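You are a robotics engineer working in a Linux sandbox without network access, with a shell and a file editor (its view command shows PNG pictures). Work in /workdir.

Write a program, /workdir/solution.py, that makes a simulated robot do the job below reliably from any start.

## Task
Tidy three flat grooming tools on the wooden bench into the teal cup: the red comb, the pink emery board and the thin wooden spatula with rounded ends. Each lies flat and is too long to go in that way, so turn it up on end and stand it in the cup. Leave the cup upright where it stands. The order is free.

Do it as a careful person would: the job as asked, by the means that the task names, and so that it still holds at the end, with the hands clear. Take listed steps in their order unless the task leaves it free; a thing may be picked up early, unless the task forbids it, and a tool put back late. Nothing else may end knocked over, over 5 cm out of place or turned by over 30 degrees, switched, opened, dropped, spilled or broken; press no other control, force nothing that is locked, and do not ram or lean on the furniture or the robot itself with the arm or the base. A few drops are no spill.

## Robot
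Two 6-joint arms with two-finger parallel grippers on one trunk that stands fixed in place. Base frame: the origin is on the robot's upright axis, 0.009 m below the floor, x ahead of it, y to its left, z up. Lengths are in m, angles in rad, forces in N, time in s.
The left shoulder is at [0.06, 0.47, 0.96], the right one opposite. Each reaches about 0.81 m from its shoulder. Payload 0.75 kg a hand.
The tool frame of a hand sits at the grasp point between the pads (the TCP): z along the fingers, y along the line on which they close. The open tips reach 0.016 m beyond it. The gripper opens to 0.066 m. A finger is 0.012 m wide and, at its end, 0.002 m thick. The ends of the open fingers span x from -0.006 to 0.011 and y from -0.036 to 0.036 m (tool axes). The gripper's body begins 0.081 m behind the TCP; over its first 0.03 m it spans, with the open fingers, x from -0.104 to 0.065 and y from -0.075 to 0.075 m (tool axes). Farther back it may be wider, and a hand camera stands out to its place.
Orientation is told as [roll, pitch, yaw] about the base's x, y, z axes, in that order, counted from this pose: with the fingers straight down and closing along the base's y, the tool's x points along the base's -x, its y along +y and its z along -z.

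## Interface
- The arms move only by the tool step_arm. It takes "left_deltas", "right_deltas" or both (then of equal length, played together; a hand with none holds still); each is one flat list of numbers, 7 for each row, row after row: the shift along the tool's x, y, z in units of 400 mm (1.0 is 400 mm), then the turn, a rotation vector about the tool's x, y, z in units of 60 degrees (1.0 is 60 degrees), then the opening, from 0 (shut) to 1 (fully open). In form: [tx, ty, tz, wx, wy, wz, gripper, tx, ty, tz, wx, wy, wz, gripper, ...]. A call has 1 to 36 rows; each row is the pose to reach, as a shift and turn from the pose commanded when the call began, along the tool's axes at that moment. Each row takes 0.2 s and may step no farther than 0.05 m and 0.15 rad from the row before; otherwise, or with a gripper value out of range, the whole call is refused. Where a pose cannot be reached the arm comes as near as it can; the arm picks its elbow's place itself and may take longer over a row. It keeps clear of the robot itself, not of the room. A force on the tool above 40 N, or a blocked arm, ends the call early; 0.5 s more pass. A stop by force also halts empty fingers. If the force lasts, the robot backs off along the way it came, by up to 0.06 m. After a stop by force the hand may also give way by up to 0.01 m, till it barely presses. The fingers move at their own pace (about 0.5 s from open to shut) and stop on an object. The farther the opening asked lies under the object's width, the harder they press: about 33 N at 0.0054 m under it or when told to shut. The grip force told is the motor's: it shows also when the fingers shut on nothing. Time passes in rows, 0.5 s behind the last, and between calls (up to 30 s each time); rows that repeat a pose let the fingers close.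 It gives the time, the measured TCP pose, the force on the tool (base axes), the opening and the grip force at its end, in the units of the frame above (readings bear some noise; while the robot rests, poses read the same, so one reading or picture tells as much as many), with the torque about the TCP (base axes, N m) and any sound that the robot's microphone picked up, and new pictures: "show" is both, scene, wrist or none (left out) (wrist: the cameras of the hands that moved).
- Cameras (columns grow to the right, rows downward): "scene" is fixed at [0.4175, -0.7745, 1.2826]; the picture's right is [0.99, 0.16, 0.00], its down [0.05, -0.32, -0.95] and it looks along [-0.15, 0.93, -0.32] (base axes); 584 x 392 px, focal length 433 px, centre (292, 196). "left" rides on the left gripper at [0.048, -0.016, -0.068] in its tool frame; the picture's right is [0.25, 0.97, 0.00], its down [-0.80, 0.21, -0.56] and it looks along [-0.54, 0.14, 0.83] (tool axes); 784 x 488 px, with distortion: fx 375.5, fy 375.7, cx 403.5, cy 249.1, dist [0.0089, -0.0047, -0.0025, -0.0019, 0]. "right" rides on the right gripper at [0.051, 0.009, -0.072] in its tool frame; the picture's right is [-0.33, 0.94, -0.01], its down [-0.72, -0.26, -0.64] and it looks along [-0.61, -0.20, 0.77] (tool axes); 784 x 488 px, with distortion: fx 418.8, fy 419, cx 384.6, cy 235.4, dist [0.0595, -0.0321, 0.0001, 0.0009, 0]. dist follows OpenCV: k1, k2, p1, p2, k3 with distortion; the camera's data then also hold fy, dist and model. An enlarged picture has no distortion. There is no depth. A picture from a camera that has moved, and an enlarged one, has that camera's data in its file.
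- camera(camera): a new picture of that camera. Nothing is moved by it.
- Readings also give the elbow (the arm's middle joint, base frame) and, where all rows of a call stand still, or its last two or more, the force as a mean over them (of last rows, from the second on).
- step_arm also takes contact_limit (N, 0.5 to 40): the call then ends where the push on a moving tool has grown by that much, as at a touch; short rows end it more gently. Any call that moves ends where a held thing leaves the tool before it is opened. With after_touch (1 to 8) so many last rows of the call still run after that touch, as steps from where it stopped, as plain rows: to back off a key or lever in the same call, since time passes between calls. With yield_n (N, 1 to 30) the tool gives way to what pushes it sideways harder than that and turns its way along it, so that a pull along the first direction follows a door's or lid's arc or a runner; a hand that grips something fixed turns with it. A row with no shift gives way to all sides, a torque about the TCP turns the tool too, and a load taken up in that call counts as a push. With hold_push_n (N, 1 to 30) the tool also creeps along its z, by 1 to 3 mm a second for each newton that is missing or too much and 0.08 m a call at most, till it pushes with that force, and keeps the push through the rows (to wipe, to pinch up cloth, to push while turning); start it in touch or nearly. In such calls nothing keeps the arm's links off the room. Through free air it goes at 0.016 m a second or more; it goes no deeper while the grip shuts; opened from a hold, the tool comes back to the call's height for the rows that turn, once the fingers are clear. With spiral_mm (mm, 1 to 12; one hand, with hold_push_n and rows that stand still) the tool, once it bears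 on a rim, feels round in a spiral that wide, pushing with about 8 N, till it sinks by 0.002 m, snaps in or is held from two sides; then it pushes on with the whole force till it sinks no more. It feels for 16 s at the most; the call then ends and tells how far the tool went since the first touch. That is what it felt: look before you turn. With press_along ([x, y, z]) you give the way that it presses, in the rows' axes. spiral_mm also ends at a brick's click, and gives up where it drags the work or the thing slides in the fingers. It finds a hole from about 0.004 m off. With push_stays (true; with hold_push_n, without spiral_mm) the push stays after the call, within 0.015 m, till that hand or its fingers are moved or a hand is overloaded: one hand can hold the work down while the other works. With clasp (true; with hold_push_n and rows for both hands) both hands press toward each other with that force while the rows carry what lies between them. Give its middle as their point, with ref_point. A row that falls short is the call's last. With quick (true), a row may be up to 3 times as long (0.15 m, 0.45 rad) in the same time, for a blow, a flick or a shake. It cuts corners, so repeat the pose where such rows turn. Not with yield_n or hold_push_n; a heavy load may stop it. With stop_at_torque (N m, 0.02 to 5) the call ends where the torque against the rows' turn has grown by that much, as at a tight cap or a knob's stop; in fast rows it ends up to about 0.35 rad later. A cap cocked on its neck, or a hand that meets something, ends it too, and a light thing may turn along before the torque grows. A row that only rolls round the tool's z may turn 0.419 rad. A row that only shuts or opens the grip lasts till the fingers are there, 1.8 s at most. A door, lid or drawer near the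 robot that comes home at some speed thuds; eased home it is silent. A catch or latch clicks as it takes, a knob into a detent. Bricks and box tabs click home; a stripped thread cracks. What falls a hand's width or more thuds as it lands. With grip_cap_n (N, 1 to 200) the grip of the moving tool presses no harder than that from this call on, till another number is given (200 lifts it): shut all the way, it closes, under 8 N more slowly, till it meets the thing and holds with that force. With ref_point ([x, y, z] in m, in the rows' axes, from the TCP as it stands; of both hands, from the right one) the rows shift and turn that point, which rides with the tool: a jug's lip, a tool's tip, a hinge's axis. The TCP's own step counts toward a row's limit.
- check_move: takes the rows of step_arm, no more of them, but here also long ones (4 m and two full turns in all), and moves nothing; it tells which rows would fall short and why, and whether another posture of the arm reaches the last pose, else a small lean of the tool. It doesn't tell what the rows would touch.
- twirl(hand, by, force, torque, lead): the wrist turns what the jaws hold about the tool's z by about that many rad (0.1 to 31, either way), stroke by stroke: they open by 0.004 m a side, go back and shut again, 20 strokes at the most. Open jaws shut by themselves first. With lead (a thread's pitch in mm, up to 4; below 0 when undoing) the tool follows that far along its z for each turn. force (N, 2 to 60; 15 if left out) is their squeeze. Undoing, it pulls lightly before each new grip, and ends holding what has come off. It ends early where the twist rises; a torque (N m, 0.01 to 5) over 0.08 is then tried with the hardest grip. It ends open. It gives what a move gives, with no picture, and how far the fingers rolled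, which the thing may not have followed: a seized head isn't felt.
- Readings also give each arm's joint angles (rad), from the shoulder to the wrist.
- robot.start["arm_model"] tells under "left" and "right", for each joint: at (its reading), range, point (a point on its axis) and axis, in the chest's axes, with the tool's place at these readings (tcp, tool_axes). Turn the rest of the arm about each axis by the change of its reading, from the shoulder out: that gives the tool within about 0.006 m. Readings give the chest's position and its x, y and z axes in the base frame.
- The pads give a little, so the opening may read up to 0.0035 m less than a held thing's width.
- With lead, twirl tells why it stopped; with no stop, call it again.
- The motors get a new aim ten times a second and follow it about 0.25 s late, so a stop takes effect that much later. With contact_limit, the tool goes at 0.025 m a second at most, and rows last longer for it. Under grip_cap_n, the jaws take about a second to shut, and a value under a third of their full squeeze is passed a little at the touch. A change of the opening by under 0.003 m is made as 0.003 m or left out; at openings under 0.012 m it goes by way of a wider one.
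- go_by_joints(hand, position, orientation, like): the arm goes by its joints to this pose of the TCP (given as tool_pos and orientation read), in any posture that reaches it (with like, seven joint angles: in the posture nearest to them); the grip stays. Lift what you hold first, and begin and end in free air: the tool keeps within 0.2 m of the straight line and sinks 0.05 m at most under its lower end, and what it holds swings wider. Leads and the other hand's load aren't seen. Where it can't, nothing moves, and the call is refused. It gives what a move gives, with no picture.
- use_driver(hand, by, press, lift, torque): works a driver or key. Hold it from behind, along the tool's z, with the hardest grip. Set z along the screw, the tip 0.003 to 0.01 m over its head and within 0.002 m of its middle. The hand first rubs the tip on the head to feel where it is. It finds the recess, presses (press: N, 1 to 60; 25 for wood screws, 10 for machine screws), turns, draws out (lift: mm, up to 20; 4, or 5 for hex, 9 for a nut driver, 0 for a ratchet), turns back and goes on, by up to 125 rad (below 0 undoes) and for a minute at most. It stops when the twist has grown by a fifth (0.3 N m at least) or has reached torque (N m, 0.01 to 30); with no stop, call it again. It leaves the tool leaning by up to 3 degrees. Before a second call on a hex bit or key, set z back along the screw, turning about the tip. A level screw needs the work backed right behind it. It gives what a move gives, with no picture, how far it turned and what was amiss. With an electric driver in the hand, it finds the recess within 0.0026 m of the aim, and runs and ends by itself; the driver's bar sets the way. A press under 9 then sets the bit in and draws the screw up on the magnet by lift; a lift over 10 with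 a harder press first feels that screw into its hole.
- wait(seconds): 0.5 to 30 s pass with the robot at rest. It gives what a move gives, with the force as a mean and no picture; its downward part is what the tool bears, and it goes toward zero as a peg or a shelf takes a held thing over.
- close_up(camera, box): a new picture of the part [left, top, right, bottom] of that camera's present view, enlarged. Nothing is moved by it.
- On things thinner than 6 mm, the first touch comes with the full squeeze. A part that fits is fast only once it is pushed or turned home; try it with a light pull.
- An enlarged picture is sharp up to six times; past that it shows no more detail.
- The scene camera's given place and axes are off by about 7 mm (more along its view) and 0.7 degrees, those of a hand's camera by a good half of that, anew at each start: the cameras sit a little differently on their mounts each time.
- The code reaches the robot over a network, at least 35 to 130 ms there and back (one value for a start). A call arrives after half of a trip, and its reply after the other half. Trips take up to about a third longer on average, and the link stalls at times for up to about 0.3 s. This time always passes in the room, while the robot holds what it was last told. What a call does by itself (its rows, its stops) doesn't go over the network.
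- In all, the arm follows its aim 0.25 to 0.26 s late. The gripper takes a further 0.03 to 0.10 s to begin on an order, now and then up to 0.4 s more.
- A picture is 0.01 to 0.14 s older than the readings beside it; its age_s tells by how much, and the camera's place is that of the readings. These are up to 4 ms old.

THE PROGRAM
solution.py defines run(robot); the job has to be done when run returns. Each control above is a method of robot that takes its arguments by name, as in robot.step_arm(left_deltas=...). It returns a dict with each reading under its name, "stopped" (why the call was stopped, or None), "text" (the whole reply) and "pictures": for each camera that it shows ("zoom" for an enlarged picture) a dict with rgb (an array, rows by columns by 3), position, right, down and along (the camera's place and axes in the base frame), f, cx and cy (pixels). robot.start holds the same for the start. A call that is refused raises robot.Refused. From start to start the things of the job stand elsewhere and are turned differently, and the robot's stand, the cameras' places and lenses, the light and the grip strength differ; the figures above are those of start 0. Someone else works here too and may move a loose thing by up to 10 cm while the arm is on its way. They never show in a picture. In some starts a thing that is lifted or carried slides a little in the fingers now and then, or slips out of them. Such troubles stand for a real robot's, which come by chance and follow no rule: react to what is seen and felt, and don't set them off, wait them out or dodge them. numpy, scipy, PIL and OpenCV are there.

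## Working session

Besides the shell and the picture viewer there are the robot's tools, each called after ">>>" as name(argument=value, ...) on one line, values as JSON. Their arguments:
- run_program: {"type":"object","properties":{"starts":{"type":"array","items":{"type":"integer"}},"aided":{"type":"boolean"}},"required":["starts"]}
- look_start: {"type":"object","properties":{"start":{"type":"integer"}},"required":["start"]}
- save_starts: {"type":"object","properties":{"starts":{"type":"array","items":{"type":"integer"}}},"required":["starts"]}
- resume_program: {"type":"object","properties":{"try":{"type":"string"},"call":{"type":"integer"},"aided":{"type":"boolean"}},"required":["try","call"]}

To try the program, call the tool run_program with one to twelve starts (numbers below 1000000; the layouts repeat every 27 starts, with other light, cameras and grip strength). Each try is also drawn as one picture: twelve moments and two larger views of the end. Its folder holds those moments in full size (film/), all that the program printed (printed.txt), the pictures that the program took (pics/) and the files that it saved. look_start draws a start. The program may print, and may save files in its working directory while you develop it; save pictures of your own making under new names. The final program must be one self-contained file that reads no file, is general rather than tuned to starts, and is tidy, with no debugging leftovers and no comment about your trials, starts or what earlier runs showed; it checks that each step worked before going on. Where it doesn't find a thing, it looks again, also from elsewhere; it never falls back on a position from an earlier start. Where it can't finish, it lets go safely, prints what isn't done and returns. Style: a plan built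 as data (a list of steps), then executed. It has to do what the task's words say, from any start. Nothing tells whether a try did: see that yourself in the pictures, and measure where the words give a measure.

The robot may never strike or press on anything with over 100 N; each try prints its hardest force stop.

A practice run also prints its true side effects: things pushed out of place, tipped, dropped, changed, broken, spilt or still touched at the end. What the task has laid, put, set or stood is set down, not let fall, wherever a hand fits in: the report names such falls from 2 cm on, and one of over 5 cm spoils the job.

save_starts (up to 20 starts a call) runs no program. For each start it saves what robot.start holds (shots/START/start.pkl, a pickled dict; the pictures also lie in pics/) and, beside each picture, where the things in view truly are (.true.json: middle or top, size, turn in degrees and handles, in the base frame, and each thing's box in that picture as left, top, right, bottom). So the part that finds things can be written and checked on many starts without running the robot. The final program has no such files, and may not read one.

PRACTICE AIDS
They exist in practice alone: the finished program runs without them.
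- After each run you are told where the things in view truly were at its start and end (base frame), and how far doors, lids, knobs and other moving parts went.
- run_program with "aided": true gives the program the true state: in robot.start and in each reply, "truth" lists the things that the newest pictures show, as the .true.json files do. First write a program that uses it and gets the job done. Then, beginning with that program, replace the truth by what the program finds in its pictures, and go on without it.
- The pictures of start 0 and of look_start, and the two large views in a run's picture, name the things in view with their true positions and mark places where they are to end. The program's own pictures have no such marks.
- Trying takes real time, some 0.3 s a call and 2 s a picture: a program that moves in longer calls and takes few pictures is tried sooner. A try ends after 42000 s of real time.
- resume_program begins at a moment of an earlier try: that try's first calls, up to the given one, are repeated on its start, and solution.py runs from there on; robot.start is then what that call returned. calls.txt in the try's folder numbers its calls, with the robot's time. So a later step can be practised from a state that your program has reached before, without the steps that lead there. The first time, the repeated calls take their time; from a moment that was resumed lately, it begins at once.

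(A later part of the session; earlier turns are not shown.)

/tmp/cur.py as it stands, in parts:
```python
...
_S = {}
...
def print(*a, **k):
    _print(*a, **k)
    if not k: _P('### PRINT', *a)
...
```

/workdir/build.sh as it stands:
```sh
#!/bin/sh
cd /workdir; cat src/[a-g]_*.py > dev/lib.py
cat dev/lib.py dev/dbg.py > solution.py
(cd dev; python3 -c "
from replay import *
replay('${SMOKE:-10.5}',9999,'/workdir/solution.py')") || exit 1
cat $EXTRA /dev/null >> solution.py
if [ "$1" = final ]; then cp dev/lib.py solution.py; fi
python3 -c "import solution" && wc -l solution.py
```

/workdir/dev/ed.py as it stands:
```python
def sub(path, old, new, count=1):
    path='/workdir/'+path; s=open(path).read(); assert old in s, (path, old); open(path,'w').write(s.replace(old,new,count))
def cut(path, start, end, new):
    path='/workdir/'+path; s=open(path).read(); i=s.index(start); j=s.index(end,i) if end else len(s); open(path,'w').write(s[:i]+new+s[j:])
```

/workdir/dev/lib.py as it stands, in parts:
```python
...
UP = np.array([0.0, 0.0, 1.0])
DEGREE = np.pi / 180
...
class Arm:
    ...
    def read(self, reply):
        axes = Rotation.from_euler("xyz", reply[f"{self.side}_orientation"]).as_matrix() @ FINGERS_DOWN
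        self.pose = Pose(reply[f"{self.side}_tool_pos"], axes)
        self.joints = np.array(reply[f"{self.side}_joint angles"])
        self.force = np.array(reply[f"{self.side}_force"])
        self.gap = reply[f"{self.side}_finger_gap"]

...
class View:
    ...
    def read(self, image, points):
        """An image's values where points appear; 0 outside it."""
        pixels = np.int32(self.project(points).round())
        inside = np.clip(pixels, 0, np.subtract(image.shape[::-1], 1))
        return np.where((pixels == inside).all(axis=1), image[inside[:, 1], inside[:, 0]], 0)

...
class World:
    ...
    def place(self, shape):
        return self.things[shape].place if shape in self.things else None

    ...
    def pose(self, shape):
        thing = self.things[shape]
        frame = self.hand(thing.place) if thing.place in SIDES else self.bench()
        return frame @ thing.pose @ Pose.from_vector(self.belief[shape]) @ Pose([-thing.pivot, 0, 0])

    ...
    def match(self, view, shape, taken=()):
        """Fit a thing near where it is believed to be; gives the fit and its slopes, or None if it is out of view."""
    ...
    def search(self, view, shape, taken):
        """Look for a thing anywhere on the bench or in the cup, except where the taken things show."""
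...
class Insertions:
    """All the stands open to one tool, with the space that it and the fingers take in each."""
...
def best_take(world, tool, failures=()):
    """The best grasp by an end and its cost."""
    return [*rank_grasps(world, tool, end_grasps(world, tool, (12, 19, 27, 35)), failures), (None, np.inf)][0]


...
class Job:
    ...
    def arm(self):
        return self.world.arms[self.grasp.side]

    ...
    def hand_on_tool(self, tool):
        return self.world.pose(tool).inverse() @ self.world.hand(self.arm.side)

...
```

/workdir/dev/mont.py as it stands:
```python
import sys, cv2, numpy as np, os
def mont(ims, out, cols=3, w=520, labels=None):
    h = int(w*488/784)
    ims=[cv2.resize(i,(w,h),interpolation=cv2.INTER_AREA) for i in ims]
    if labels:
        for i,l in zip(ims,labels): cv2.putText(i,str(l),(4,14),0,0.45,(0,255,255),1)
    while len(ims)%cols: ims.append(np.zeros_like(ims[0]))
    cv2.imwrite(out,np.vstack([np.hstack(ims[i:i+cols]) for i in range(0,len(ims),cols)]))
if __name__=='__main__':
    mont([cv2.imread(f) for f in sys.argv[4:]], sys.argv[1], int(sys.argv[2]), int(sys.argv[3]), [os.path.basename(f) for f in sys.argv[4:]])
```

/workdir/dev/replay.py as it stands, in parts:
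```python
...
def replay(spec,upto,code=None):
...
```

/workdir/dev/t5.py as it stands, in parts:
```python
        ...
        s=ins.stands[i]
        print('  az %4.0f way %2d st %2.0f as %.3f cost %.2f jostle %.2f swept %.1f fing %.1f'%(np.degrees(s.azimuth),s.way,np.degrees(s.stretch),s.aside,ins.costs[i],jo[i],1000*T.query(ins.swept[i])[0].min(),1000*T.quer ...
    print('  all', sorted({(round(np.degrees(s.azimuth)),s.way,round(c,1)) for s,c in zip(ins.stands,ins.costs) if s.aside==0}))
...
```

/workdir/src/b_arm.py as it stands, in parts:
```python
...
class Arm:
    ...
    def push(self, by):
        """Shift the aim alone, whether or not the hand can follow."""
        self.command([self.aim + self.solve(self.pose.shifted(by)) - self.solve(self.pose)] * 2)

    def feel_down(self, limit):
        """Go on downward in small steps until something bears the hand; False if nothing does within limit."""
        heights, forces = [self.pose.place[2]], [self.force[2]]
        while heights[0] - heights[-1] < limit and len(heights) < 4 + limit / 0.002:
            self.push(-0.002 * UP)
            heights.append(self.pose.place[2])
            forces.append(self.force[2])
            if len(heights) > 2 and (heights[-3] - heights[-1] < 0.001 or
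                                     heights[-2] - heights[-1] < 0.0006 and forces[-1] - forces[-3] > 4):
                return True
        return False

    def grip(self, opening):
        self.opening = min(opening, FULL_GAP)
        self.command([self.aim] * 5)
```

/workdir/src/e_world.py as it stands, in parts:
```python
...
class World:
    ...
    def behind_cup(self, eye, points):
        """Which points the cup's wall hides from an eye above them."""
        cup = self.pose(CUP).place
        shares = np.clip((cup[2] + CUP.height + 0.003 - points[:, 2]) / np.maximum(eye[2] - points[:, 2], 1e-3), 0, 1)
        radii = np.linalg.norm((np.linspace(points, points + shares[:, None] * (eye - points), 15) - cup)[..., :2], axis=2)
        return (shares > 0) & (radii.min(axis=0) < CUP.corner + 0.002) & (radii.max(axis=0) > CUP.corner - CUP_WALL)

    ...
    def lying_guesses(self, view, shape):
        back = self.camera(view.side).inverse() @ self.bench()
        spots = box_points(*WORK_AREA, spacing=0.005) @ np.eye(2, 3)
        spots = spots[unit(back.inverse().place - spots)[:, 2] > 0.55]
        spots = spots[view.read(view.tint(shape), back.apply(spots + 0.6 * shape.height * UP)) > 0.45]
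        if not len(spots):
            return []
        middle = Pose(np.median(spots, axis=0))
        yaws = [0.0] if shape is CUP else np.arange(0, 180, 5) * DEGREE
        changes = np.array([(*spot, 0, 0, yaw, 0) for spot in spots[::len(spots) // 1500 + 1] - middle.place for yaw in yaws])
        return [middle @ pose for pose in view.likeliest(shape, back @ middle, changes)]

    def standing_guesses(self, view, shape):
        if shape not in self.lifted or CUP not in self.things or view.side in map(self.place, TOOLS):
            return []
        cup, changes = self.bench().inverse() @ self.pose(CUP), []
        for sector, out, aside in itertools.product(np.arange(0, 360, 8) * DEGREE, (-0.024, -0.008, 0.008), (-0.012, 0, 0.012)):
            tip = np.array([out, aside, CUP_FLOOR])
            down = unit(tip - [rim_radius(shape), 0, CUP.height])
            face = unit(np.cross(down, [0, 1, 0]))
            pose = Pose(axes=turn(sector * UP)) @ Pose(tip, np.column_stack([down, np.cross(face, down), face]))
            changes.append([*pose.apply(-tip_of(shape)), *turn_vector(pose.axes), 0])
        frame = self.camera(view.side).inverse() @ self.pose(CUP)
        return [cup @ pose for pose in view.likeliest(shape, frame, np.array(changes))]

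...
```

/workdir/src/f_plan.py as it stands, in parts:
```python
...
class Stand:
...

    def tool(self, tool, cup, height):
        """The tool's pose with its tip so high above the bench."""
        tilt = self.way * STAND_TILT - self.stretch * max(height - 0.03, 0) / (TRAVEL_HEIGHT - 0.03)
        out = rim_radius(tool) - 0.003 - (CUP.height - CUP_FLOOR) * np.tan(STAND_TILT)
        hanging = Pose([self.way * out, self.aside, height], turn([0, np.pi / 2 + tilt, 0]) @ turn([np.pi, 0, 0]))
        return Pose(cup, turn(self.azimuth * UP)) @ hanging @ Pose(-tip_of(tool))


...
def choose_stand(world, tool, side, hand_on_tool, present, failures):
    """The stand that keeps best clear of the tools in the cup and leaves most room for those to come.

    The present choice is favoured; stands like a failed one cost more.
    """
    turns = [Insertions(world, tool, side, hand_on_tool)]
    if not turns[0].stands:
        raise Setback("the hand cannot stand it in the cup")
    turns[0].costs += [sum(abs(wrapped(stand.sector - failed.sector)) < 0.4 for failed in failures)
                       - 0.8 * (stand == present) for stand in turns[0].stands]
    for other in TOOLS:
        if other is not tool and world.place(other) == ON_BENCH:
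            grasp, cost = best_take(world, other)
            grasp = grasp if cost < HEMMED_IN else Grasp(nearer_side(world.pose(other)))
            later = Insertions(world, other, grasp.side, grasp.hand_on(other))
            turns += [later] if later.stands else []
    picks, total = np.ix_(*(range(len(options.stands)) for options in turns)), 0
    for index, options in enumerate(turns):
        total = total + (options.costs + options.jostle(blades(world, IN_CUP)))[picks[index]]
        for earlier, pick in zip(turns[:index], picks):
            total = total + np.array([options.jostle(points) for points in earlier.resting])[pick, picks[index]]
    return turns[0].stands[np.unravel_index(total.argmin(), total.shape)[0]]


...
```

```bash
cd /workdir/dev && cat > t9.py <<'E'
from replay import *
import sys, types
np.set_printoptions(precision=2,suppress=True,linewidth=200)
for c in sys.argv[2:]:
    m,j=replay(sys.argv[1],int(c))
    w=j.world; tool=m._S['tool']; side=j.arm.side
    f=lambda s:'az %4.0f way %2d st %2.0f as %.3f'%(np.degrees(s.azimuth),s.way,np.degrees(s.stretch),s.aside)
    print(c,'chosen',f(j.stand), w.pose(m.CUP).place*1000)
    ins=m.Insertions(w,tool,side,j.hand_on_tool(tool))
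    print('  all', sorted({(round(np.degrees(s.azimuth)),s.way,round(np.degrees(s.stretch)),round(float(c),1)) for s,c in zip(ins.stands,ins.costs) if s.aside==0}))
    for o in m.TOOLS:
        if o is not tool and w.place(o)==m.ON_BENCH:
            g,cost=m.best_take(w,o); print('   ',o.name,g and (g.side,round(np.degrees(g.lean))),cost)
E
python3 t9.py 17.58 29 32 39 46 52 2>&1 | grep -v Setback | cut -c1-700
```

```text
29 chosen az  -10 way  1 st 15 as 0.006 [587.9  17.9 861.6]
  all [(-90, -1, 15, 0.9), (-80, -1, 15, 0.4), (-80, 1, 30, 0.5), (-70, -1, 0, 0.2), (-70, 1, 15, 0.2), (-60, -1, 15, 0.5), (-60, 1, 15, 0.6), (-50, -1, 30, 1.1), (-50, 1, 15, 2.5), (-40, -1, 15, 2.5), (-30, -1, 15, 0.7), (-30, 1, 15, 0.8), (-20, -1, 0, 0.2), (-20, 1, 15, 0.2), (-10, -1, 0, 0.3), (-10, 1, 15, 0.4), (0, -1, 15, 1.1), (0, 1, 30, 2.1), (10, -1, 30, 2.4)]
    emery board ('right', 27) 0.031468301709111676
    spatula ('right', 27) 0.0
32 chosen az  -90 way -1 st 15 as 0.006 [587.1  14.7 861.7]
  all [(-90, -1, 15, 0.5), (-80, -1, 15, 0.4), (-80, 1, 30, 0.5), (-70, -1, 0, 0.2), (-70, 1, 15, 0.2), (-60, -1, 15, 0.6), (-60, 1, 15, 0.6), (-50, -1, 30, 1.3), (-50, 1, 15, 2.3), (-40, -1, 15, 1.8), (-40, 1, 15, 2.8), (-30, -1, 15, 0.7), (-30, 1, 15, 0.7), (-20, -1, 0, 0.2), (-20, 1, 15, 0.2), (-10, -1, 0, 0.3), (-10, 1, 30, 0.5), (0, -1, 15, 1.1), (10, -1, 30, 3.1)]
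    emery board ('right', 35) 0.15914706013346405
    spatula ('right', 27) 0.0
39 chosen az  -10 way  1 st 15 as 0.006 [586.1  13.7 861.2]
  all [(-90, -1, 30, 0.6), (-80, -1, 15, 0.4), (-80, 1, 30, 0.7), (-70, -1, 0, 0.2), (-70, 1, 15, 0.2), (-60, -1, 0, 0.5), (-60, 1, 15, 0.4), (-50, -1, 30, 1.1), (-50, 1, 15, 1.7), (-30, -1, 15, 0.8), (-30, 1, 15, 1.0), (-20, -1, 0, 0.3), (-20, 1, 15, 0.2), (-10, -1, 0, 0.3), (-10, 1, 15, 0.3), (0, -1, 15, 1.1), (0, 1, 30, 1.6), (10, -1, 30, 1.9)]
    emery board ('right', 35) 0.15914706013346405
    spatula ('right', 27) 0.0
46 chosen az  -90 way -1 st 15 as 0.006 [586.   13.4 861. ]
  all [(-90, -1, 15, 0.5), (-80, -1, 15, 0.4), (-80, 1, 30, 0.5), (-70, -1, 0, 0.2), (-70, 1, 15, 0.2), (-60, -1, 15, 0.5), (-60, 1, 15, 0.5), (-50, -1, 30, 1.2), (-50, 1, 15, 2.2), (-40, -1, 15, 2.1), (-30, -1, 15, 0.7), (-30, 1, 15, 0.7), (-20, -1, 0, 0.2), (-20, 1, 15, 0.2), (-10, -1, 0, 0.3), (-10, 1, 30, 0.4), (0, -1, 15, 1.1), (10, -1, 30, 2.9)]
    emery board ('right', 35) 0.15914706013346405
    spatula ('right', 27) 0.0
52 chosen az  -90 way -1 st 15 as 0.006 [585.3  12.9 861. ]
  all [(-90, -1, 30, 0.6), (-80, -1, 15, 0.4), (-80, 1, 30, 0.6), (-70, -1, 0, 0.2), (-70, 1, 15, 0.2), (-60, -1, 15, 0.5), (-60, 1, 15, 0.4), (-50, -1, 30, 1.1), (-50, 1, 15, 1.9), (-30, -1, 15, 0.8), (-30, 1, 15, 1.0), (-20, -1, 0, 0.3), (-20, 1, 15, 0.2), (-10, -1, 0, 0.3), (-10, 1, 15, 0.3), (0, -1, 15, 0.7), (0, 1, 30, 1.6), (10, -1, 30, 2.0)]
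    emery board ('right', 35) 0.15914706013346405
    spatula ('right', 27) 0.0
```

```bash
cd /workdir && cat > dev/fr.py <<'E'
import pickle,glob,numpy as np,sys
for d in sorted(glob.glob('/workdir/runs/0*')):
    if int(d.split('/')[-1][:3])<int(sys.argv[1]): continue
    try: L=pickle.load(open(d+'/log.pkl','rb'))
    except Exception: continue
    out=d.split('/')[-1]
    for s in ('left','right'):
        R=[r for n,k,r in L if s+'_deltas' in k]
        F=np.array([np.linalg.norm(r[s+'_force']) for r in R]); q=np.array([r[s+'_joint angles'] for r in R])
        out+='  %s Fmax %4.1f q %.2f K %.1f minq %.2f'%(s[0],F.max(),q[F.argmax(),3],(F*np.sin(q[:,3]))[q[:,3]<1.1].max(initial=0),q[:,3].min())
    print(out,'stops',sum(bool(r.get('stopped')) and 'force' in r['stopped'] for n,k,r in L))
E
python3 dev/fr.py 9
```

```text
009_start0  l Fmax 25.0 q 0.77 K 18.2 minq 0.77  r Fmax 28.0 q 0.87 K 21.3 minq 0.87 stops 0
009_start1  l Fmax 20.6 q 1.33 K 0.0 minq 1.24  r Fmax 34.9 q 0.72 K 26.0 minq 0.71 stops 0
009_start10  l Fmax 22.0 q 0.94 K 17.8 minq 0.87  r Fmax 34.3 q 0.74 K 23.2 minq 0.58 stops 0
009_start12  l Fmax 31.2 q 0.93 K 25.0 minq 0.67  r Fmax 24.4 q 1.07 K 21.4 minq 0.96 stops 0
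009_start4  l Fmax 35.5 q 0.61 K 25.9 minq 0.60  r Fmax 29.3 q 0.99 K 24.5 minq 0.91 stops 0
009_start9  l Fmax 28.8 q 0.85 K 21.5 minq 0.65  r Fmax 29.2 q 0.89 K 24.2 minq 0.70 stops 0
010_start11  l Fmax 28.5 q 0.78 K 21.2 minq 0.78  r Fmax 21.8 q 1.17 K 19.0 minq 1.04 stops 0
010_start37  l Fmax 22.7 q 1.19 K 18.0 minq 0.85  r Fmax 27.0 q 0.93 K 22.3 minq 0.76 stops 0
010_start39  l Fmax 29.5 q 0.68 K 22.2 minq 0.66  r Fmax 20.3 q 1.41 K 16.7 minq 0.98 stops 0
010_start5  l Fmax 33.1 q 0.80 K 24.7 minq 0.79  r Fmax 30.4 q 0.94 K 24.6 minq 0.93 stops 0
010_start6  l Fmax 27.0 q 1.09 K 24.0 minq 1.00  r Fmax 33.4 q 0.80 K 24.0 minq 0.80 stops 0
010_start8  l Fmax 27.0 q 0.74 K 19.4 minq 0.74  r Fmax 28.8 q 1.05 K 24.9 minq 0.74 stops 0Traceback (most recent call last):
  File "/workdir/dev/fr.py", line 10, in <module>
    out+='  %s Fmax %4.1f q %.2f K %.1f minq %.2f'%(s[0],F.max(),q[F.argmax(),3],(F*np.sin(q[:,3]))[q[:,3]<1.1].max(initial=0),q[:,3].min())
                                                         ~~~~~^^
    return umr_maximum(a, axis, None, out, keepdims, initial, where)
ValueError: zero-size array to reduction operation maximum which has no identity
```

```bash
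cd /workdir && sed -i 's/        F=np.array/        if not R: continue\n        F=np.array/' dev/fr.py && python3 dev/fr.py 11; grep -l "passed its limit" runs/*/printed.txt
```

```text
011_start13 stops 0
011_start14 stops 0
011_start15 stops 0
011_start30 stops 0
011_start35 stops 0
011_start38 stops 0
012_start13  l Fmax 30.6 q 0.75 K 20.8 minq 0.74  r Fmax 28.5 q 1.03 K 24.4 minq 0.72 stops 0
012_start14  l Fmax 33.5 q 0.82 K 24.6 minq 0.79  r Fmax 35.1 q 0.74 K 24.4 minq 0.70 stops 0
012_start15  l Fmax 25.5 q 0.98 K 21.2 minq 0.97  r Fmax 25.8 q 0.88 K 20.6 minq 0.88 stops 0
012_start30  l Fmax 22.1 q 1.11 K 0.0 minq 1.11  r Fmax 40.1 q 0.65 K 25.3 minq 0.63 stops 0
012_start35  l Fmax 30.0 q 0.83 K 22.1 minq 0.67  r Fmax 23.7 q 1.19 K 0.0 minq 1.16 stops 0
012_start38  l Fmax 30.8 q 0.93 K 24.6 minq 0.78  r Fmax 24.1 q 1.09 K 21.3 minq 1.03 stops 0
013_start28  l Fmax 30.6 q 0.85 K 24.2 minq 0.85  r Fmax 39.9 q 0.64 K 26.8 minq 0.63 stops 0
013_start29  l Fmax 30.1 q 0.75 K 22.0 minq 0.75  r Fmax 34.7 q 0.71 K 24.3 minq 0.68 stops 0
013_start31  l Fmax 38.9 q 0.68 K 24.8 minq 0.61  r Fmax 31.4 q 0.85 K 24.9 minq 0.82 stops 0
013_start34  l Fmax 26.9 q 0.87 K 22.0 minq 0.87  r Fmax 29.8 q 0.84 K 22.3 minq 0.69 stops 0
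014_start27  l Fmax 25.6 q 0.98 K 21.3 minq 0.78  r Fmax 31.9 q 0.69 K 23.8 minq 0.69 stops 0
014_start32  l Fmax 37.1 q 0.81 K 26.9 minq 0.79  r Fmax 34.6 q 0.72 K 25.4 minq 0.69 stops 0
014_start33  l Fmax 26.9 q 0.93 K 21.6 minq 0.93  r Fmax 32.3 q 0.84 K 24.0 minq 0.70 stops 0
015_start0  l Fmax 12.5 q 1.32 K 0.0 minq 1.32  r Fmax 18.3 q 1.33 K 0.0 minq 1.33 stops 0
016_start54  l Fmax 22.2 q 0.96 K 18.2 minq 0.96  r Fmax 30.8 q 0.87 K 23.6 minq 0.82 stops 0
016_start59  l Fmax 24.9 q 0.99 K 20.9 minq 0.99  r Fmax 38.0 q 0.71 K 25.7 minq 0.63 stops 0
017_start33  l Fmax 28.7 q 0.92 K 22.8 minq 0.92  r Fmax 28.1 q 0.99 K 23.5 minq 0.98 stops 0
017_start57  l Fmax 21.7 q 1.15 K 0.0 minq 1.13  r Fmax 39.0 q 0.72 K 25.8 minq 0.60 stops 1
017_start58  l Fmax 40.7 q 0.67 K 25.4 minq 0.60  r Fmax 32.9 q 0.87 K 25.2 minq 0.69 stops 0
017_start64  l Fmax 25.0 q 0.93 K 20.0 minq 0.90  r Fmax 32.1 q 0.85 K 24.0 minq 0.70 stops 0
017_start66  l Fmax 28.1 q 0.80 K 23.9 minq 0.77  r Fmax 24.1 q 0.94 K 19.5 minq 0.94 stops 0
runs/017_start57/printed.txt
```

```bash
cd /workdir && for f in runs/01[0-7]_*/dbg.txt; do awk -v f=$f '/feel/{fe=$0} /touch at/{ if ($4>2.7){print f, "touch", substr($4,1,4), fe; k=1} } /in hand/{ if(k){print "     ", $0; k=0} }' $f; done | cut -c1-200
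```

```text
runs/013_start29/dbg.txt touch 5.01 130   feel True [-1.2 -1.2 -2.3 -1.   0.  -0.5] Fz [ 1.   0.8  0.5  0.3 -0.9  1.1]
      157    in hand [ 0.8 -0.2 -0.7  1.5 -0.7 -0.1] tip [ 140.8 -192.1   33.8] F [-2.  -0.8 -9.1]
runs/013_start31/dbg.txt touch 3.25 23   feel True [-1.5 -1.4 -2.3  0.  -1.2  0.   0. ] Fz [ 1.   0.5 -0.7 -1.   1.7 -0.1  3.7]
      27    in hand [ 0.6 -0.3 -1.9  1.2 -2.6 -0.4] tip [-205.3  220.9   33.8] F [-2.6  1.9 -9.5]
runs/014_start32/dbg.txt touch 2.95 85   feel True [-5.4 -0.5 -0.4] Fz [5.  4.9 5.5]
      89    in hand [-0.9  0.2 -1.  -0.8 -0.4 -0.9] tip [113.8 -87.2  32.3] F [-1.2  4.8 -8.3]
runs/016_start54/dbg.txt touch 3.45 17   feel True [-2.  -2.3 -0.5  0. ] Fz [5.7 5.2 7.8 9.2]
      21    in hand [ 2.5  0.2 -0.6  0.8 -0.2  2.8] tip [222.5 171.1  34. ] F [ 0.8 -0.5 -9. ]
runs/016_start59/dbg.txt touch 3.60 35   feel True [-2.7 -3.1 -0.1 -0.1] Fz [ 5.9  5.1  9.6 12.3]
      39    in hand [ 2.2 -0.2 -0.7 -1.6  0.1  1.2] tip [-19.4 176.4  33.5] F [-1.5 -0.4 -9.5]
runs/016_start59/dbg.txt touch 2.75 184   feel True [-2.2 -1.2 -2.2 -0.4] Fz [ 6.7  6.3  6.5 11.2]
      225    in hand [ 3.8 -0.3 -0.9  1.7 -0.6  1.3] tip [ 102.1 -215.1   32.2] F [-2.8 -0.2 -9.6]
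runs/017_start58/dbg.txt touch 3.41 24   feel True [ 0.  -3.2 -1.8  0.  -0.1] Fz [-1.8  0.7  1.7 -0.8 -2.3]
      28    in hand [-0.2 -0.5 -2.3  1.7 -0.6  0.2] tip [-207.6  215.4   28.1] F [-19.3   9.9  -6.4]
```

```bash
cd /workdir && cat > dev/feels.py <<'E'
import re,glob,numpy as np,sys
rows=[]
for f in sorted(glob.glob('/workdir/runs/0*/dbg.txt')):
    if int(f.split('/')[-2][:3])<int(sys.argv[1]): continue
    L=open(f).read().split('\n'); step=''
    for i,l in enumerate(L):
        m=re.match(r'\d+ ([A-Z_]{4,}) ',l)
        if m: step=m.group(1)
        m=re.search(r'feel (\w+) \[(.*)\] Fz \[(.*)\]',l)
        if m:
            d=np.array(m.group(2).split(),float); F=np.array(m.group(3).split(),float)
            nx='\n'.join(L[i+1:i+5]); h=np.nan
            if step=='PINCH':
                t=re.search(r'touch at (\S+)',nx); h=float(t.group(1)) if t else 9
            elif step=='LOWER':
                t=re.search(r'tip \[(.*?)\]',nx); h=float(t.group(1).split()[2])-4 if t else np.nan
            rows.append((step,h,F[-1]-F[max(len(F)-3,0)],F[-1]-F[max(len(F)-4,0):].min(),m.group(1)))
for s in ('PINCH','LOWER'):
    R=sorted([r for r in rows if r[0]==s and np.isfinite(r[1])],key=lambda r:r[3])
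    print(s,len(R),' '.join('%.1f:%.1f'%(r[3],r[1]) for r in R))
E
python3 dev/feels.py 12
```

```text
PINCH 78 0.0:3.4 0.6:3.0 1.7:9.0 2.0:5.0 2.3:1.3 3.1:1.5 3.2:1.2 3.4:1.3 3.9:1.7 4.0:3.5 4.0:0.7 4.0:0.6 4.1:1.0 4.2:2.2 4.6:1.6 4.7:3.3 4.7:1.6 4.8:0.6 4.9:2.8 4.9:0.1 5.1:1.8 5.1:1.2 5.1:2.2 5.3:1.1 5.3:1.0 5.3:0.7 5.4:1.3 5.5:1.2 5.8:-0.5 5.8:1.7 5.8:2.2 5.9:9.0 6.0:1.5 6.0:0.6 6.0:1.1 6.1:0.4 6.1:0.9 6.1:1.2 6.3:0.6 6.3:1.5 6.4:1.2 6.4:0.9 6.5:0.7 6.6:0.4 6.7:1.8 6.8:1.9 7.0:0.5 7.1:-0.1 7.2:0.0 7.2:1.8 7.2:0.9 7.2:3.6 7.3:-0.5 7.4:0.5 7.6:2.1 7.7:2.4 7.7:1.3 7.7:1.1 7.9:1.7 7.9:0.0 8.0:0.8 8.4:0.2 8.6:0.1 8.7:0.7 8.8:1.1 9.1:0.4 9.2:0.8 9.5:1.5 9.5:1.0 9.7:1.5 9.9:0.7 10.0:0.4 10.0:0.2 10.3:1.3 10.3:0.1 10.5:-0.2 11.1:1.7 12.4:0.1
LOWER 54 0.0:14.8 0.1:4.6 0.7:3.6 0.9:0.9 1.3:-0.9 1.3:4.1 1.4:-0.2 1.4:-0.3 1.5:-0.5 1.5:0.9 1.6:46.4 1.7:19.1 1.9:4.5 1.9:0.3 2.0:8.5 2.0:1.0 2.1:5.3 2.1:4.8 2.1:23.4 2.2:3.0 2.2:4.2 2.3:0.3 2.3:3.1 2.4:2.6 2.4:3.2 2.5:6.0 2.5:0.1 2.6:3.1 2.6:8.1 2.6:2.5 2.6:3.7 2.7:3.1 2.7:2.0 2.8:4.6 2.8:1.8 2.8:2.5 3.0:4.1 3.0:4.2 3.0:4.2 3.0:4.4 3.1:1.7 3.1:1.1 3.1:3.6 3.2:10.3 3.3:5.5 3.6:1.7 3.8:3.5 4.2:2.5 4.8:1.9 5.4:18.2 5.5:3.0 5.8:15.3 6.3:2.5 9.9:1.8
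```

```bash
cd /workdir/dev && python3 - <<'E'
from ed import *
cut('src/b_arm.py','    def feel_down(self, limit):','    def grip(self, opening):','''    def feel_down(self, limit):
        """Go on downward in small steps until something bears the hand; False if nothing does within limit.

        Friction stalls the hand too, so the shorter the stall, the more force has to go with it.
        """
        heights, forces = [self.pose.place[2]], [self.force[2]]
        while heights[0] - heights[-1] < limit and len(heights) < 5 + limit / 0.002:
            self.push(-0.002 * UP)
            heights.append(self.pose.place[2])
            forces.append(self.force[2])
            stall = sum(height - heights[-1] < 0.0009 for height in heights[:-1])
            if stall > 2 or len(heights) > 2 and stall * (forces[-1] - min(forces[-4:])) > 5:
                return True
        return False

''')
sub('src/f_plan.py','''    def tool(self, tool, cup, height):''','''    def ends_like(self, other):
        return other is not None and replace(self, stretch=other.stretch) == other

    def tool(self, tool, cup, height):''')
sub('src/f_plan.py','- 0.8 * (stand == present) for','- 0.8 * stand.ends_like(present) for')
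sub('src/f_plan.py','''    return turns[0].stands[np.unravel_index(total.argmin(), total.shape)[0]]
''','''    best = turns[0].stands[np.unravel_index(total.argmin(), total.shape)[0]]
    return present if best.ends_like(present) else best
''')
sub('src/e_world.py','''        radii = np.linalg.norm((np.linspace(points, points + shares[:, None] * (eye - points), 15) - cup)[..., :2], axis=2)
''','''        rays = np.linspace(points, points + shares[:, None] * (eye - points), 15)
        radii = np.linalg.norm((rays - cup)[..., :2], axis=2)
''')
sub('src/e_world.py','''        changes = np.array([(*spot, 0, 0, yaw, 0) for spot in spots[::len(spots) // 1500 + 1] - middle.place for yaw in yaws])
''','''        shifts = spots[::len(spots) // 1500 + 1] - middle.place
        changes = np.array([(*shift, 0, 0, yaw, 0) for shift in shifts for yaw in yaws])
''')
sub('src/e_world.py','''        for sector, out, aside in itertools.product(np.arange(0, 360, 8) * DEGREE, (-0.024, -0.008, 0.008), (-0.012, 0, 0.012)):
''','''        sectors = np.arange(0, 360, 8) * DEGREE
        for sector, out, aside in itertools.product(sectors, (-0.024, -0.008, 0.008), (-0.012, 0, 0.012)):
''')
E
cd ..; awk 'length>120{print FILENAME": "FNR": "length}' src/*.py; grep -n "radial = " src/f_plan.py; SMOKE=17.33 ./build.sh
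```

```text
107:    radial = round(bearing(cup - world.arms[side].kinematics.shoulder) / DEGREE, -1)
diverged at 55 step_arm camera
1661 solution.py
```

>>> run_program(starts=[82,83,85,89,94,95], aided=false)

```text
start 82: the program ran to its end; ended at 290 s after 200 calls; force stops 0; side effects: none; picture: runs/018_start82/film.png
truly, at the start (base frame, m): wide comb middle [0.363, 0.245, 0.857], turned -90.0 degrees; rinse cup middle [0.36, 0.05, 0.905], turned 140.0 degrees; emery board middle [0.415, -0.096, 0.857], turned -104.0 degrees; wooden spatula middle [0.411, -0.221, 0.856], turned 140.0 degrees; nail swatch stick middle [0.53, 0.109, 0.861], turned -40.0 degrees; gel brush middle [0.533, -0.049, 0.86], turned -90.0 degrees; vitamin tablet middle [0.539, -0.168, 0.862], turned -101.0 degrees; vitamin tablet middle [0.536, -0.203, 0.862], turned -97.0 degrees; pill dish middle [0.545, -0.186, 0.861], turned -96.0 degrees; vitamin tablet middle [0.562, -0.171, 0.862], turned -90.0 degrees; vitamin tablet middle [0.558, -0.206, 0.862], turned -90.0 degrees; retainer case lid middle [0.533, -0.295, 0.884], turned to -0.0 degrees (shut 0.0, open 115.0); retainer case middle [0.533, -0.295, 0.868], turned -96.0 degrees; morning monday lid middle [0.625, -0.151, 0.879], turned to -0.0 degrees (shut 0.0, open 120.0); morning tuesday lid middle [0.622, -0.182, 0.879], turned to -0.0 degrees (shut 0.0, open 120.0); hair roller middle [0.609, 0.245, 0.884], turned -96.0 degrees
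truly, at the end (base frame, m): wide comb middle [0.372, 0.069, 0.938], turned -120.0 degrees; rinse cup middle [0.36, 0.049, 0.905], turned 141.0 degrees; emery board middle [0.339, 0.039, 0.933], turned 120.0 degrees; wooden spatula middle [0.369, 0.026, 0.933], turned 23.0 degrees; hand wash pump middle [0.519, -0.515, 1.003], slid to -0.0 (shut 0.0, open 0.013); retainer case lid middle [0.533, -0.295, 0.884], turned to -0.0 degrees (shut 0.0, open 115.0); retainer case middle [0.533, -0.295, 0.868], turned -96.0 degrees; vitamin tablet middle [0.536, -0.203, 0.862], turned -97.0 degrees
truly, parts that move: retainer case lid turns from 0 (shut) to 115 (open) degrees: -0 at the start, -0 to -0 on the way, -0 at the end; morning monday lid turns from 0 (shut) to 120 (open) degrees: -0 at the start, -0 to -0 on the way, -0 at the end; morning tuesday lid turns from 0 (shut) to 120 (open) degrees: -0 at the start, -0 to -0 on the way, -0 at the end; hand wash pump slides from 0 (shut) to 13 (open) mm: -0 at the start, -0 to -0 on the way, -0 at the end; roller heater switch turns from 0 (shut) to 20 (open) degrees: 0 at the start, 0 to 0 on the way, 0 at the end; roller heater lid turns from 0 (shut) to 95 (open) degrees: -0 at the start, -0 to -0 on the way, -0 at the end; morning wednesday lid turns from 0 (shut) to 120 (open) degrees: -0 at the start, -0 to -0 on the way, -0 at the end; morning thursday lid turns from 0 (shut) to 120 (open) degrees: -0 at the start, -0 to -0 on the way, -0 at the end
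Setback in approach (comb): the comb is not to be seen
All three tools stand in the cup.

start 83: the program ran to its end; ended at 274 s after 194 calls; force stops 1, the hardest at 41 N; side effects: none; picture: runs/018_start83/film.png
truly, at the start (base frame, m): wide comb middle [0.447, 0.201, 0.853], turned 161.0 degrees; rinse cup middle [0.353, 0.063, 0.901], turned -14.0 degrees; emery board middle [0.45, -0.116, 0.853], turned -67.0 degrees; wooden spatula middle [0.354, -0.261, 0.852], turned -6.0 degrees; nail swatch stick middle [0.544, 0.071, 0.857], turned -70.0 degrees; gel brush middle [0.558, -0.084, 0.856], turned -104.0 degrees; vitamin tablet middle [0.551, -0.205, 0.858], turned -101.0 degrees; vitamin tablet middle [0.548, -0.241, 0.858], turned -97.0 degrees; pill dish middle [0.557, -0.223, 0.857], turned -96.0 degrees; vitamin tablet middle [0.575, -0.207, 0.858], turned -90.0 degrees; vitamin tablet middle [0.572, -0.244, 0.858], turned -90.0 degrees; retainer case lid middle [0.545, -0.332, 0.878], turned to -0.0 degrees (shut 0.0, open 115.0); hair roller middle [0.622, 0.208, 0.879], turned -96.0 degrees
truly, at the end (base frame, m): wide comb middle [0.375, 0.071, 0.933], turned 22.0 degrees; rinse cup middle [0.355, 0.064, 0.901], turned -13.0 degrees; emery board middle [0.33, 0.066, 0.929], turned 87.0 degrees; wooden spatula middle [0.35, 0.039, 0.929], turned -10.0 degrees; retainer case lid middle [0.545, -0.332, 0.878], turned to -0.0 degrees (shut 0.0, open 115.0); hand wash pump middle [0.531, -0.552, 0.999], slid to -0.0 (shut 0.0, open 0.013)
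truly, parts that move: retainer case lid turns from 0 (shut) to 115 (open) degrees: -0 at the start, -0 to -0 on the way, -0 at the end; hand wash pump slides from 0 (shut) to 13 (open) mm: -0 at the start, -0 to -0 on the way, -0 at the end; roller heater switch turns from 0 (shut) to 20 (open) degrees: 0 at the start, 0 to 0 on the way, 0 at the end; toiletries cupboard door turns from 0 (shut) to 95 (open) degrees: 0 at the start, 0 to 0 on the way, 0 at the end; morning tuesday lid turns from 0 (shut) to 120 (open) degrees: -0 at the start, -0 to -0 on the way, -0 at the end; morning monday lid turns from 0 (shut) to 120 (open) degrees: -0 at the start, -0 to -0 on the way, -0 at the end; morning wednesday lid turns from 0 (shut) to 120 (open) degrees: -0 at the start, -0 to -0 on the way, -0 at the end; morning thursday lid turns from 0 (shut) to 120 (open) degrees: -0 at the start, -0 to -0 on the way, -0 at the end
Setback in pinch (spatula): the right arm stopped: stopped in row 1 (right hand): the force on the tool passed its limit at 41 N (the readings are from after the stop); the commanded pose is now the measured one
All three tools stand in the cup.

start 85: the program ran to its end; ended at 505 s after 277 calls; force stops 0; side effects: none; picture: runs/018_start85/film.png
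truly, at the start (base frame, m): wide comb middle [0.449, 0.214, 0.866], turned -5.0 degrees; rinse cup middle [0.572, -0.002, 0.914], turned 178.0 degrees; emery board middle [0.453, -0.024, 0.866], turned -9.0 degrees; wooden spatula middle [0.488, -0.235, 0.866], turned 54.0 degrees
truly, at the end (base frame, m): wide comb middle [0.582, 0.015, 0.947], turned 87.0 degrees; rinse cup middle [0.574, -0.002, 0.914], turned 180.0 degrees; emery board middle [0.578, -0.027, 0.942], turned -176.0 degrees; wooden spatula middle [0.407, -0.274, 0.866], turned 57.0 degrees
truly, parts that move: roller heater switch turns from 0 (shut) to 20 (open) degrees: 0 at the start, 0 to 0 on the way, 0 at the end; roller heater lid turns from 0 (shut) to 95 (open) degrees: -0 at the start, -0 to -0 on the way, -0 at the end; morning monday lid turns from 0 (shut) to 120 (open) degrees: -0 at the start, -0 to -0 on the way, -0 at the end; morning tuesday lid turns from 0 (shut) to 120 (open) degrees: -0 at the start, -0 to -0 on the way, -0 at the end; nail lamp start button slides from 0 (shut) to 3 (open) mm: -0 at the start, -0 to -0 on the way, -0 at the end; retainer case lid turns from 0 (shut) to 115 (open) degrees: -0 at the start, -0 to -0 on the way, -0 at the end; morning wednesday lid turns from 0 (shut) to 120 (open) degrees: -0 at the start, -0 to -0 on the way, -0 at the end; morning thursday lid turns from 0 (shut) to 120 (open) degrees: -0 at the start, -0 to -0 on the way, -0 at the end
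Setback in approach (spatula): the spatula is not to be seen
Setback in locate (spatula): the spatula is not to be seen
Setback in locate (spatula): the spatula is not to be seen
Not done: spatula not stood in the cup.

start 89: the program ran to its end; ended at 373 s after 252 calls; force stops 3, the hardest at 46 N; side effects: none; picture: runs/018_start89/film.png
truly, at the start (base frame, m): wide comb middle [0.33, 0.238, 0.858], turned 85.0 degrees; rinse cup middle [0.47, -0.01, 0.905], turned -163.0 degrees; emery board middle [0.309, -0.041, 0.858], turned 168.0 degrees; wooden spatula middle [0.272, -0.238, 0.857], turned 156.0 degrees; nail swatch stick middle [0.535, 0.094, 0.862], turned -83.0 degrees; vitamin tablet middle [0.526, -0.191, 0.863], turned -98.0 degrees; vitamin tablet middle [0.525, -0.224, 0.863], turned -94.0 degrees; gel brush middle [0.53, -0.055, 0.861], turned -108.0 degrees; pill dish middle [0.533, -0.207, 0.862], turned -93.0 degrees; vitamin tablet middle [0.548, -0.192, 0.863], turned -86.0 degrees; vitamin tablet middle [0.547, -0.226, 0.863], turned -87.0 degrees; retainer case lid middle [0.527, -0.317, 0.884], turned to -0.0 degrees (shut 0.0, open 115.0); hair roller middle [0.573, 0.226, 0.885], turned -93.0 degrees; retainer case middle [0.527, -0.317, 0.868], turned -93.0 degrees; hair roller middle [0.601, 0.18, 0.885], turned -93.0 degrees; morning monday lid middle [0.612, -0.164, 0.881], turned to -0.0 degrees (shut 0.0, open 120.0)
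truly, at the end (base frame, m): wide comb middle [0.493, -0.01, 0.939], turned -4.0 degrees; rinse cup middle [0.472, -0.009, 0.905], turned -163.0 degrees; emery board middle [0.464, -0.032, 0.933], turned -19.0 degrees; wooden spatula middle [0.446, -0.008, 0.933], turned -90.0 degrees; retainer case lid middle [0.527, -0.317, 0.884], turned to -0.0 degrees (shut 0.0, open 115.0); hand wash pump middle [0.525, -0.537, 1.003], slid to -0.0 (shut 0.0, open 0.013); retainer case middle [0.527, -0.317, 0.868], turned -93.0 degrees; vitamin tablet middle [0.525, -0.224, 0.863], turned -94.0 degrees; vitamin tablet middle [0.526, -0.191, 0.863], turned -98.0 degrees; pill dish middle [0.533, -0.207, 0.862], turned -93.0 degrees; vitamin tablet middle [0.547, -0.226, 0.863], turned -87.0 degrees; hair roller middle [0.573, 0.226, 0.885], turned -93.0 degrees; vitamin tablet middle [0.548, -0.192, 0.863], turned -86.0 degrees
truly, parts that move: retainer case lid turns from 0 (shut) to 115 (open) degrees: -0 at the start, -0 to -0 on the way, -0 at the end; morning monday lid turns from 0 (shut) to 120 (open) degrees: -0 at the start, -0 to -0 on the way, -0 at the end; morning tuesday lid turns from 0 (shut) to 120 (open) degrees: -0 at the start, -0 to -0 on the way, -0 at the end; morning wednesday lid turns from 0 (shut) to 120 (open) degrees: -0 at the start, -0 to -0 on the way, -0 at the end; hand wash pump slides from 0 (shut) to 13 (open) mm: -0 at the start, -0 to -0 on the way, -0 at the end; roller heater switch turns from 0 (shut) to 20 (open) degrees: 0 at the start, 0 to 0 on the way, 0 at the end; nail lamp start button slides from 0 (shut) to 3 (open) mm: -0 at the start, -0 to -0 on the way, -0 at the end; roller heater lid turns from 0 (shut) to 95 (open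) degrees: -0 at the start, -0 to -0 on the way, -0 at the end
Setback in approach (emery board): the emery board is not to be seen
Setback in lower (emery board): the right arm stopped: stopped in row 8 (right hand): the force on the tool passed its limit at 40 N (the readings are from after the stop); the commanded pose is now the measured one
Setback in pinch (spatula): the right arm stopped: stopped in row 1 (right hand): the force on the tool passed its limit at 46 N (the readings are from after the stop); the commanded pose is now the measured one
Setback in lower (spatula): the right arm stopped: stopped in row 7 (right hand): the force on the tool passed its limit at 40 N (the readings are from after the stop); the commanded pose is now the measured one
All three tools stand in the cup.

start 94: the program ran to its end; ended at 261 s after 184 calls; force stops 0; side effects: none; picture: runs/018_start94/film.png
truly, at the start (base frame, m): wide comb middle [0.458, 0.218, 0.87], turned -28.0 degrees; rinse cup middle [0.455, 0.064, 0.918], turned 13.0 degrees; emery board middle [0.463, -0.128, 0.87], turned 80.0 degrees; wooden spatula middle [0.435, -0.221, 0.87], turned -86.0 degrees; nail swatch stick middle [0.575, 0.167, 0.874], turned -116.0 degrees; vitamin tablet middle [0.601, -0.131, 0.875], turned -92.0 degrees; gel brush middle [0.586, 0.024, 0.874], turned -110.0 degrees; vitamin tablet middle [0.604, -0.168, 0.875], turned -88.0 degrees; pill dish middle [0.61, -0.148, 0.874], turned -87.0 degrees
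truly, at the end (base frame, m): wide comb middle [0.475, 0.074, 0.951], turned -156.0 degrees; rinse cup middle [0.455, 0.065, 0.918], turned 14.0 degrees; emery board middle [0.459, 0.039, 0.946], turned 9.0 degrees; wooden spatula middle [0.43, 0.067, 0.946], turned -94.0 degrees
truly, parts that move: roller heater switch turns from 0 (shut) to 20 (open) degrees: 0 at the start, 0 to 0 on the way, 0 at the end; roller heater lid turns from 0 (shut) to 95 (open) degrees: -0 at the start, -0 to -0 on the way, -0 at the end; nail lamp start button slides from 0 (shut) to 3 (open) mm: -0 at the start, -0 to -0 on the way, -0 at the end; morning monday lid turns from 0 (shut) to 120 (open) degrees: -0 at the start, -0 to -0 on the way, -0 at the end; retainer case lid turns from 0 (shut) to 115 (open) degrees: -0 at the start, -0 to -0 on the way, -0 at the end; hand wash pump slides from 0 (shut) to 13 (open) mm: -0 at the start, -0 to -0 on the way, -0 at the end; morning thursday lid turns from 0 (shut) to 120 (open) degrees: -0 at the start, -0 to -0 on the way, -0 at the end; morning friday lid turns from 0 (shut) to 120 (open) degrees: -0 at the start, -0 to -0 on the way, -0 at the end
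All three tools stand in the cup.

start 95: the program ran to its end; ended at 283 s after 191 calls; force stops 0; side effects: none; picture: runs/018_start95/film.png
truly, at the start (base frame, m): wide comb middle [0.56, 0.259, 0.862], turned -5.0 degrees; rinse cup middle [0.442, -0.01, 0.909], turned 63.0 degrees; emery board middle [0.374, -0.124, 0.862], turned 167.0 degrees; wooden spatula middle [0.505, -0.201, 0.861], turned 136.0 degrees; retainer case lid middle [0.618, -0.262, 0.889], turned to -0.0 degrees (shut 0.0, open 115.0); vitamin tablet middle [0.618, -0.169, 0.867], turned -94.0 degrees; vitamin tablet middle [0.619, -0.136, 0.867], turned -98.0 degrees; retainer case middle [0.619, -0.262, 0.872], turned -93.0 degrees; pill dish middle [0.625, -0.152, 0.865], turned -93.0 degrees; vitamin tablet middle [0.64, -0.171, 0.867], turned -88.0 degrees; vitamin tablet middle [0.641, -0.137, 0.867], turned -87.0 degrees; gel brush middle [0.622, 0.028, 0.865], turned -55.0 degrees
truly, at the end (base frame, m): wide comb middle [0.45, 0.01, 0.942], turned -112.0 degrees; rinse cup middle [0.444, -0.009, 0.909], turned 63.0 degrees; emery board middle [0.455, -0.03, 0.938], turned 15.0 degrees; wooden spatula middle [0.423, -0.022, 0.937], turned -59.0 degrees; hand wash pump middle [0.614, -0.482, 1.007], slid to -0.0 (shut 0.0, open 0.013)
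truly, parts that move: retainer case lid turns from 0 (shut) to 115 (open) degrees: -0 at the start, -0 to -0 on the way, -0 at the end; hand wash pump slides from 0 (shut) to 13 (open) mm: -0 at the start, -0 to -0 on the way, -0 at the end; roller heater switch turns from 0 (shut) to 20 (open) degrees: 0 at the start, 0 to 0 on the way, 0 at the end; roller heater lid turns from 0 (shut) to 95 (open) degrees: -0 at the start, -0 to -0 on the way, -0 at the end; ultrasonic cleaner start button slides from 0 (shut) to 3 (open) mm: -0 at the start, -0 to -0 on the way, -0 at the end; morning monday lid turns from 0 (shut) to 120 (open) degrees: -0 at the start, -0 to -0 on the way, -0 at the end; morning tuesday lid turns from 0 (shut) to 120 (open) degrees: -0 at the start, -0 to -0 on the way, -0 at the end; batteries drawer slides from 0 (shut) to 320 (open) mm: 0 at the start, 0 to 0 on the way, 0 at the end
Setback in approach (comb): the comb is not to be seen
All three tools stand in the cup.
```

```bash
cd /workdir && awk '/LOCATE spatula/{p=1} p' runs/018_start85/dbg.txt | grep -v route | head -40 | cut -c1-200; head -8 runs/018_start85/dbg.txt | cut -c1-200; cat dev/show.py
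```

```text
121 LOCATE spatula t 176.2
121 CHOOSE spatula t 176.2
121   grasp ()  right lean 27 inset 0.023 cost 0.00 at [ 50.5 -22.1  86.2] front 0.36
121 APPROACH spatula t 176.2
124   look r ['sp'] sp n25 s1.00 u0.8 
126   look r ['sp'] sp n93 s0.88 u1.1 
128   lose spatula
128   look r [] sp n133 s0.03 u1.9[0.5] 
128   lose spatula
128 ### PRINT Setback in approach (spatula): the spatula is not to be seen
128 BACK_OUT spatula t 187.6
131 LOCATE spatula t 193.3
133   look r ['cu', 'em']  
135   look r ['cu', 'co', 'em']  
138   look l ['cu', 'co', 'em']  
140   look l ['cu', 'co', 'em']  
143   look r ['cu', 'co', 'em']  
146   look l ['cu', 'co', 'em']  
149   look r ['cu', 'co', 'em']  
152   look l ['cu', 'em']  
155   look r ['cu', 'co']  
158   look l ['cu', 'co', 'em']  
161   look r ['cu', 'co', 'em']  
164   look l ['cu', 'co', 'em']  
167   look r ['cu', 'co', 'em'] ?sp n160 s0.81 u1.0 
170   look l []  
173   look r []  
175   look r ['cu', 'co', 'em']  
178   look l []  
181   look r []  
184   look l ['cu', 'co']  
187   look r ['cu', 'em']  
190   look l []  
193   look r []  
196   look l []  
199   look r []  
199 ### PRINT Setback in locate (spatula): the spatula is not to be seen
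199 BACK_OUT spatula t 343.8
200 CLEAR_HANDS None t 345.4
202   look l ['cu', 'co', 'em']  
0   look l ['cu', 'co'] ?cu n144 s0.97 u1.6 | ?co n160 s1.00 u0.5 
0   look r ['cu', 'sp'] ?sp n160 s0.87 u1.7 
0 CLEAR_HANDS None t 0
5   look l ['cu', 'co']  
6   look r ['cu', 'sp'] sp n160 s0.72 u1.7 
6 LOCATE comb t 10.2
6 CHOOSE comb t 10.2
6   grasp ()  left lean 12 inset 0.023 cost 0.76 at [45.9 23.1 86.2] front 0.23
import sys,pickle,glob,cv2,numpy as np
sys.path.insert(0,'/workdir/dev')
from mont import mont
a=sys.argv[1].split('.'); run=glob.glob('/workdir/runs/%03d_start%s'%(int(a[0]),a[1] if len(a)>1 else '*'))[0]
log=pickle.load(open(run+'/log.pkl','rb')); fits=pickle.load(open('/tmp/fits.pkl' if __import__('os').environ.get('SH') else run+'/fits.pkl','rb'))
files=sorted(glob.glob(run+'/pics/*.png')); keys=[(i,s) for i,l in enumerate(log) for s in sorted(l[2]['pictures'])]; assert len(keys)==len(files),(len(keys),len(files)); files=dict(zip(keys,files))
cols=int(sys.argv[2]); ims=[]; labs=[]
ix=[]
for a in sys.argv[3:]:
    if '-' in a: lo,hi=map(int,a.split('-')); ix+=[i for i in range(lo,min(hi+1,len(log))) if log[i][2]['pictures']]
    else: ix.append(int(a))
for i in ix:
    for side,c in log[i][2]['pictures'].items():
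        if side=='scene': continue
        im=cv2.imread(files[i,side])
        im=cv2.undistort(im,np.array([[c['f'],0,c['cx']],[0,c['fy'],c['cy']],[0,0,1]]),np.array(c['dist'],float))
        for P,V,A,mode,name,sup in fits.get((i,side),[]):
            if mode=='s' and sup<0.7: continue
            for p,v,a in zip(P,V,A): cv2.circle(im,np.int32(np.round(p*4)),5 if v else 3,(0,255,0) if a else (0,0,255) if v else (255,128,0),-1,cv2.LINE_AA,2)
        ims.append(im); labs.append('%d%s'%(i,side[0]))
mont(ims,'/workdir/pics/a.png',cols,min(784,1500//cols),labs)
```

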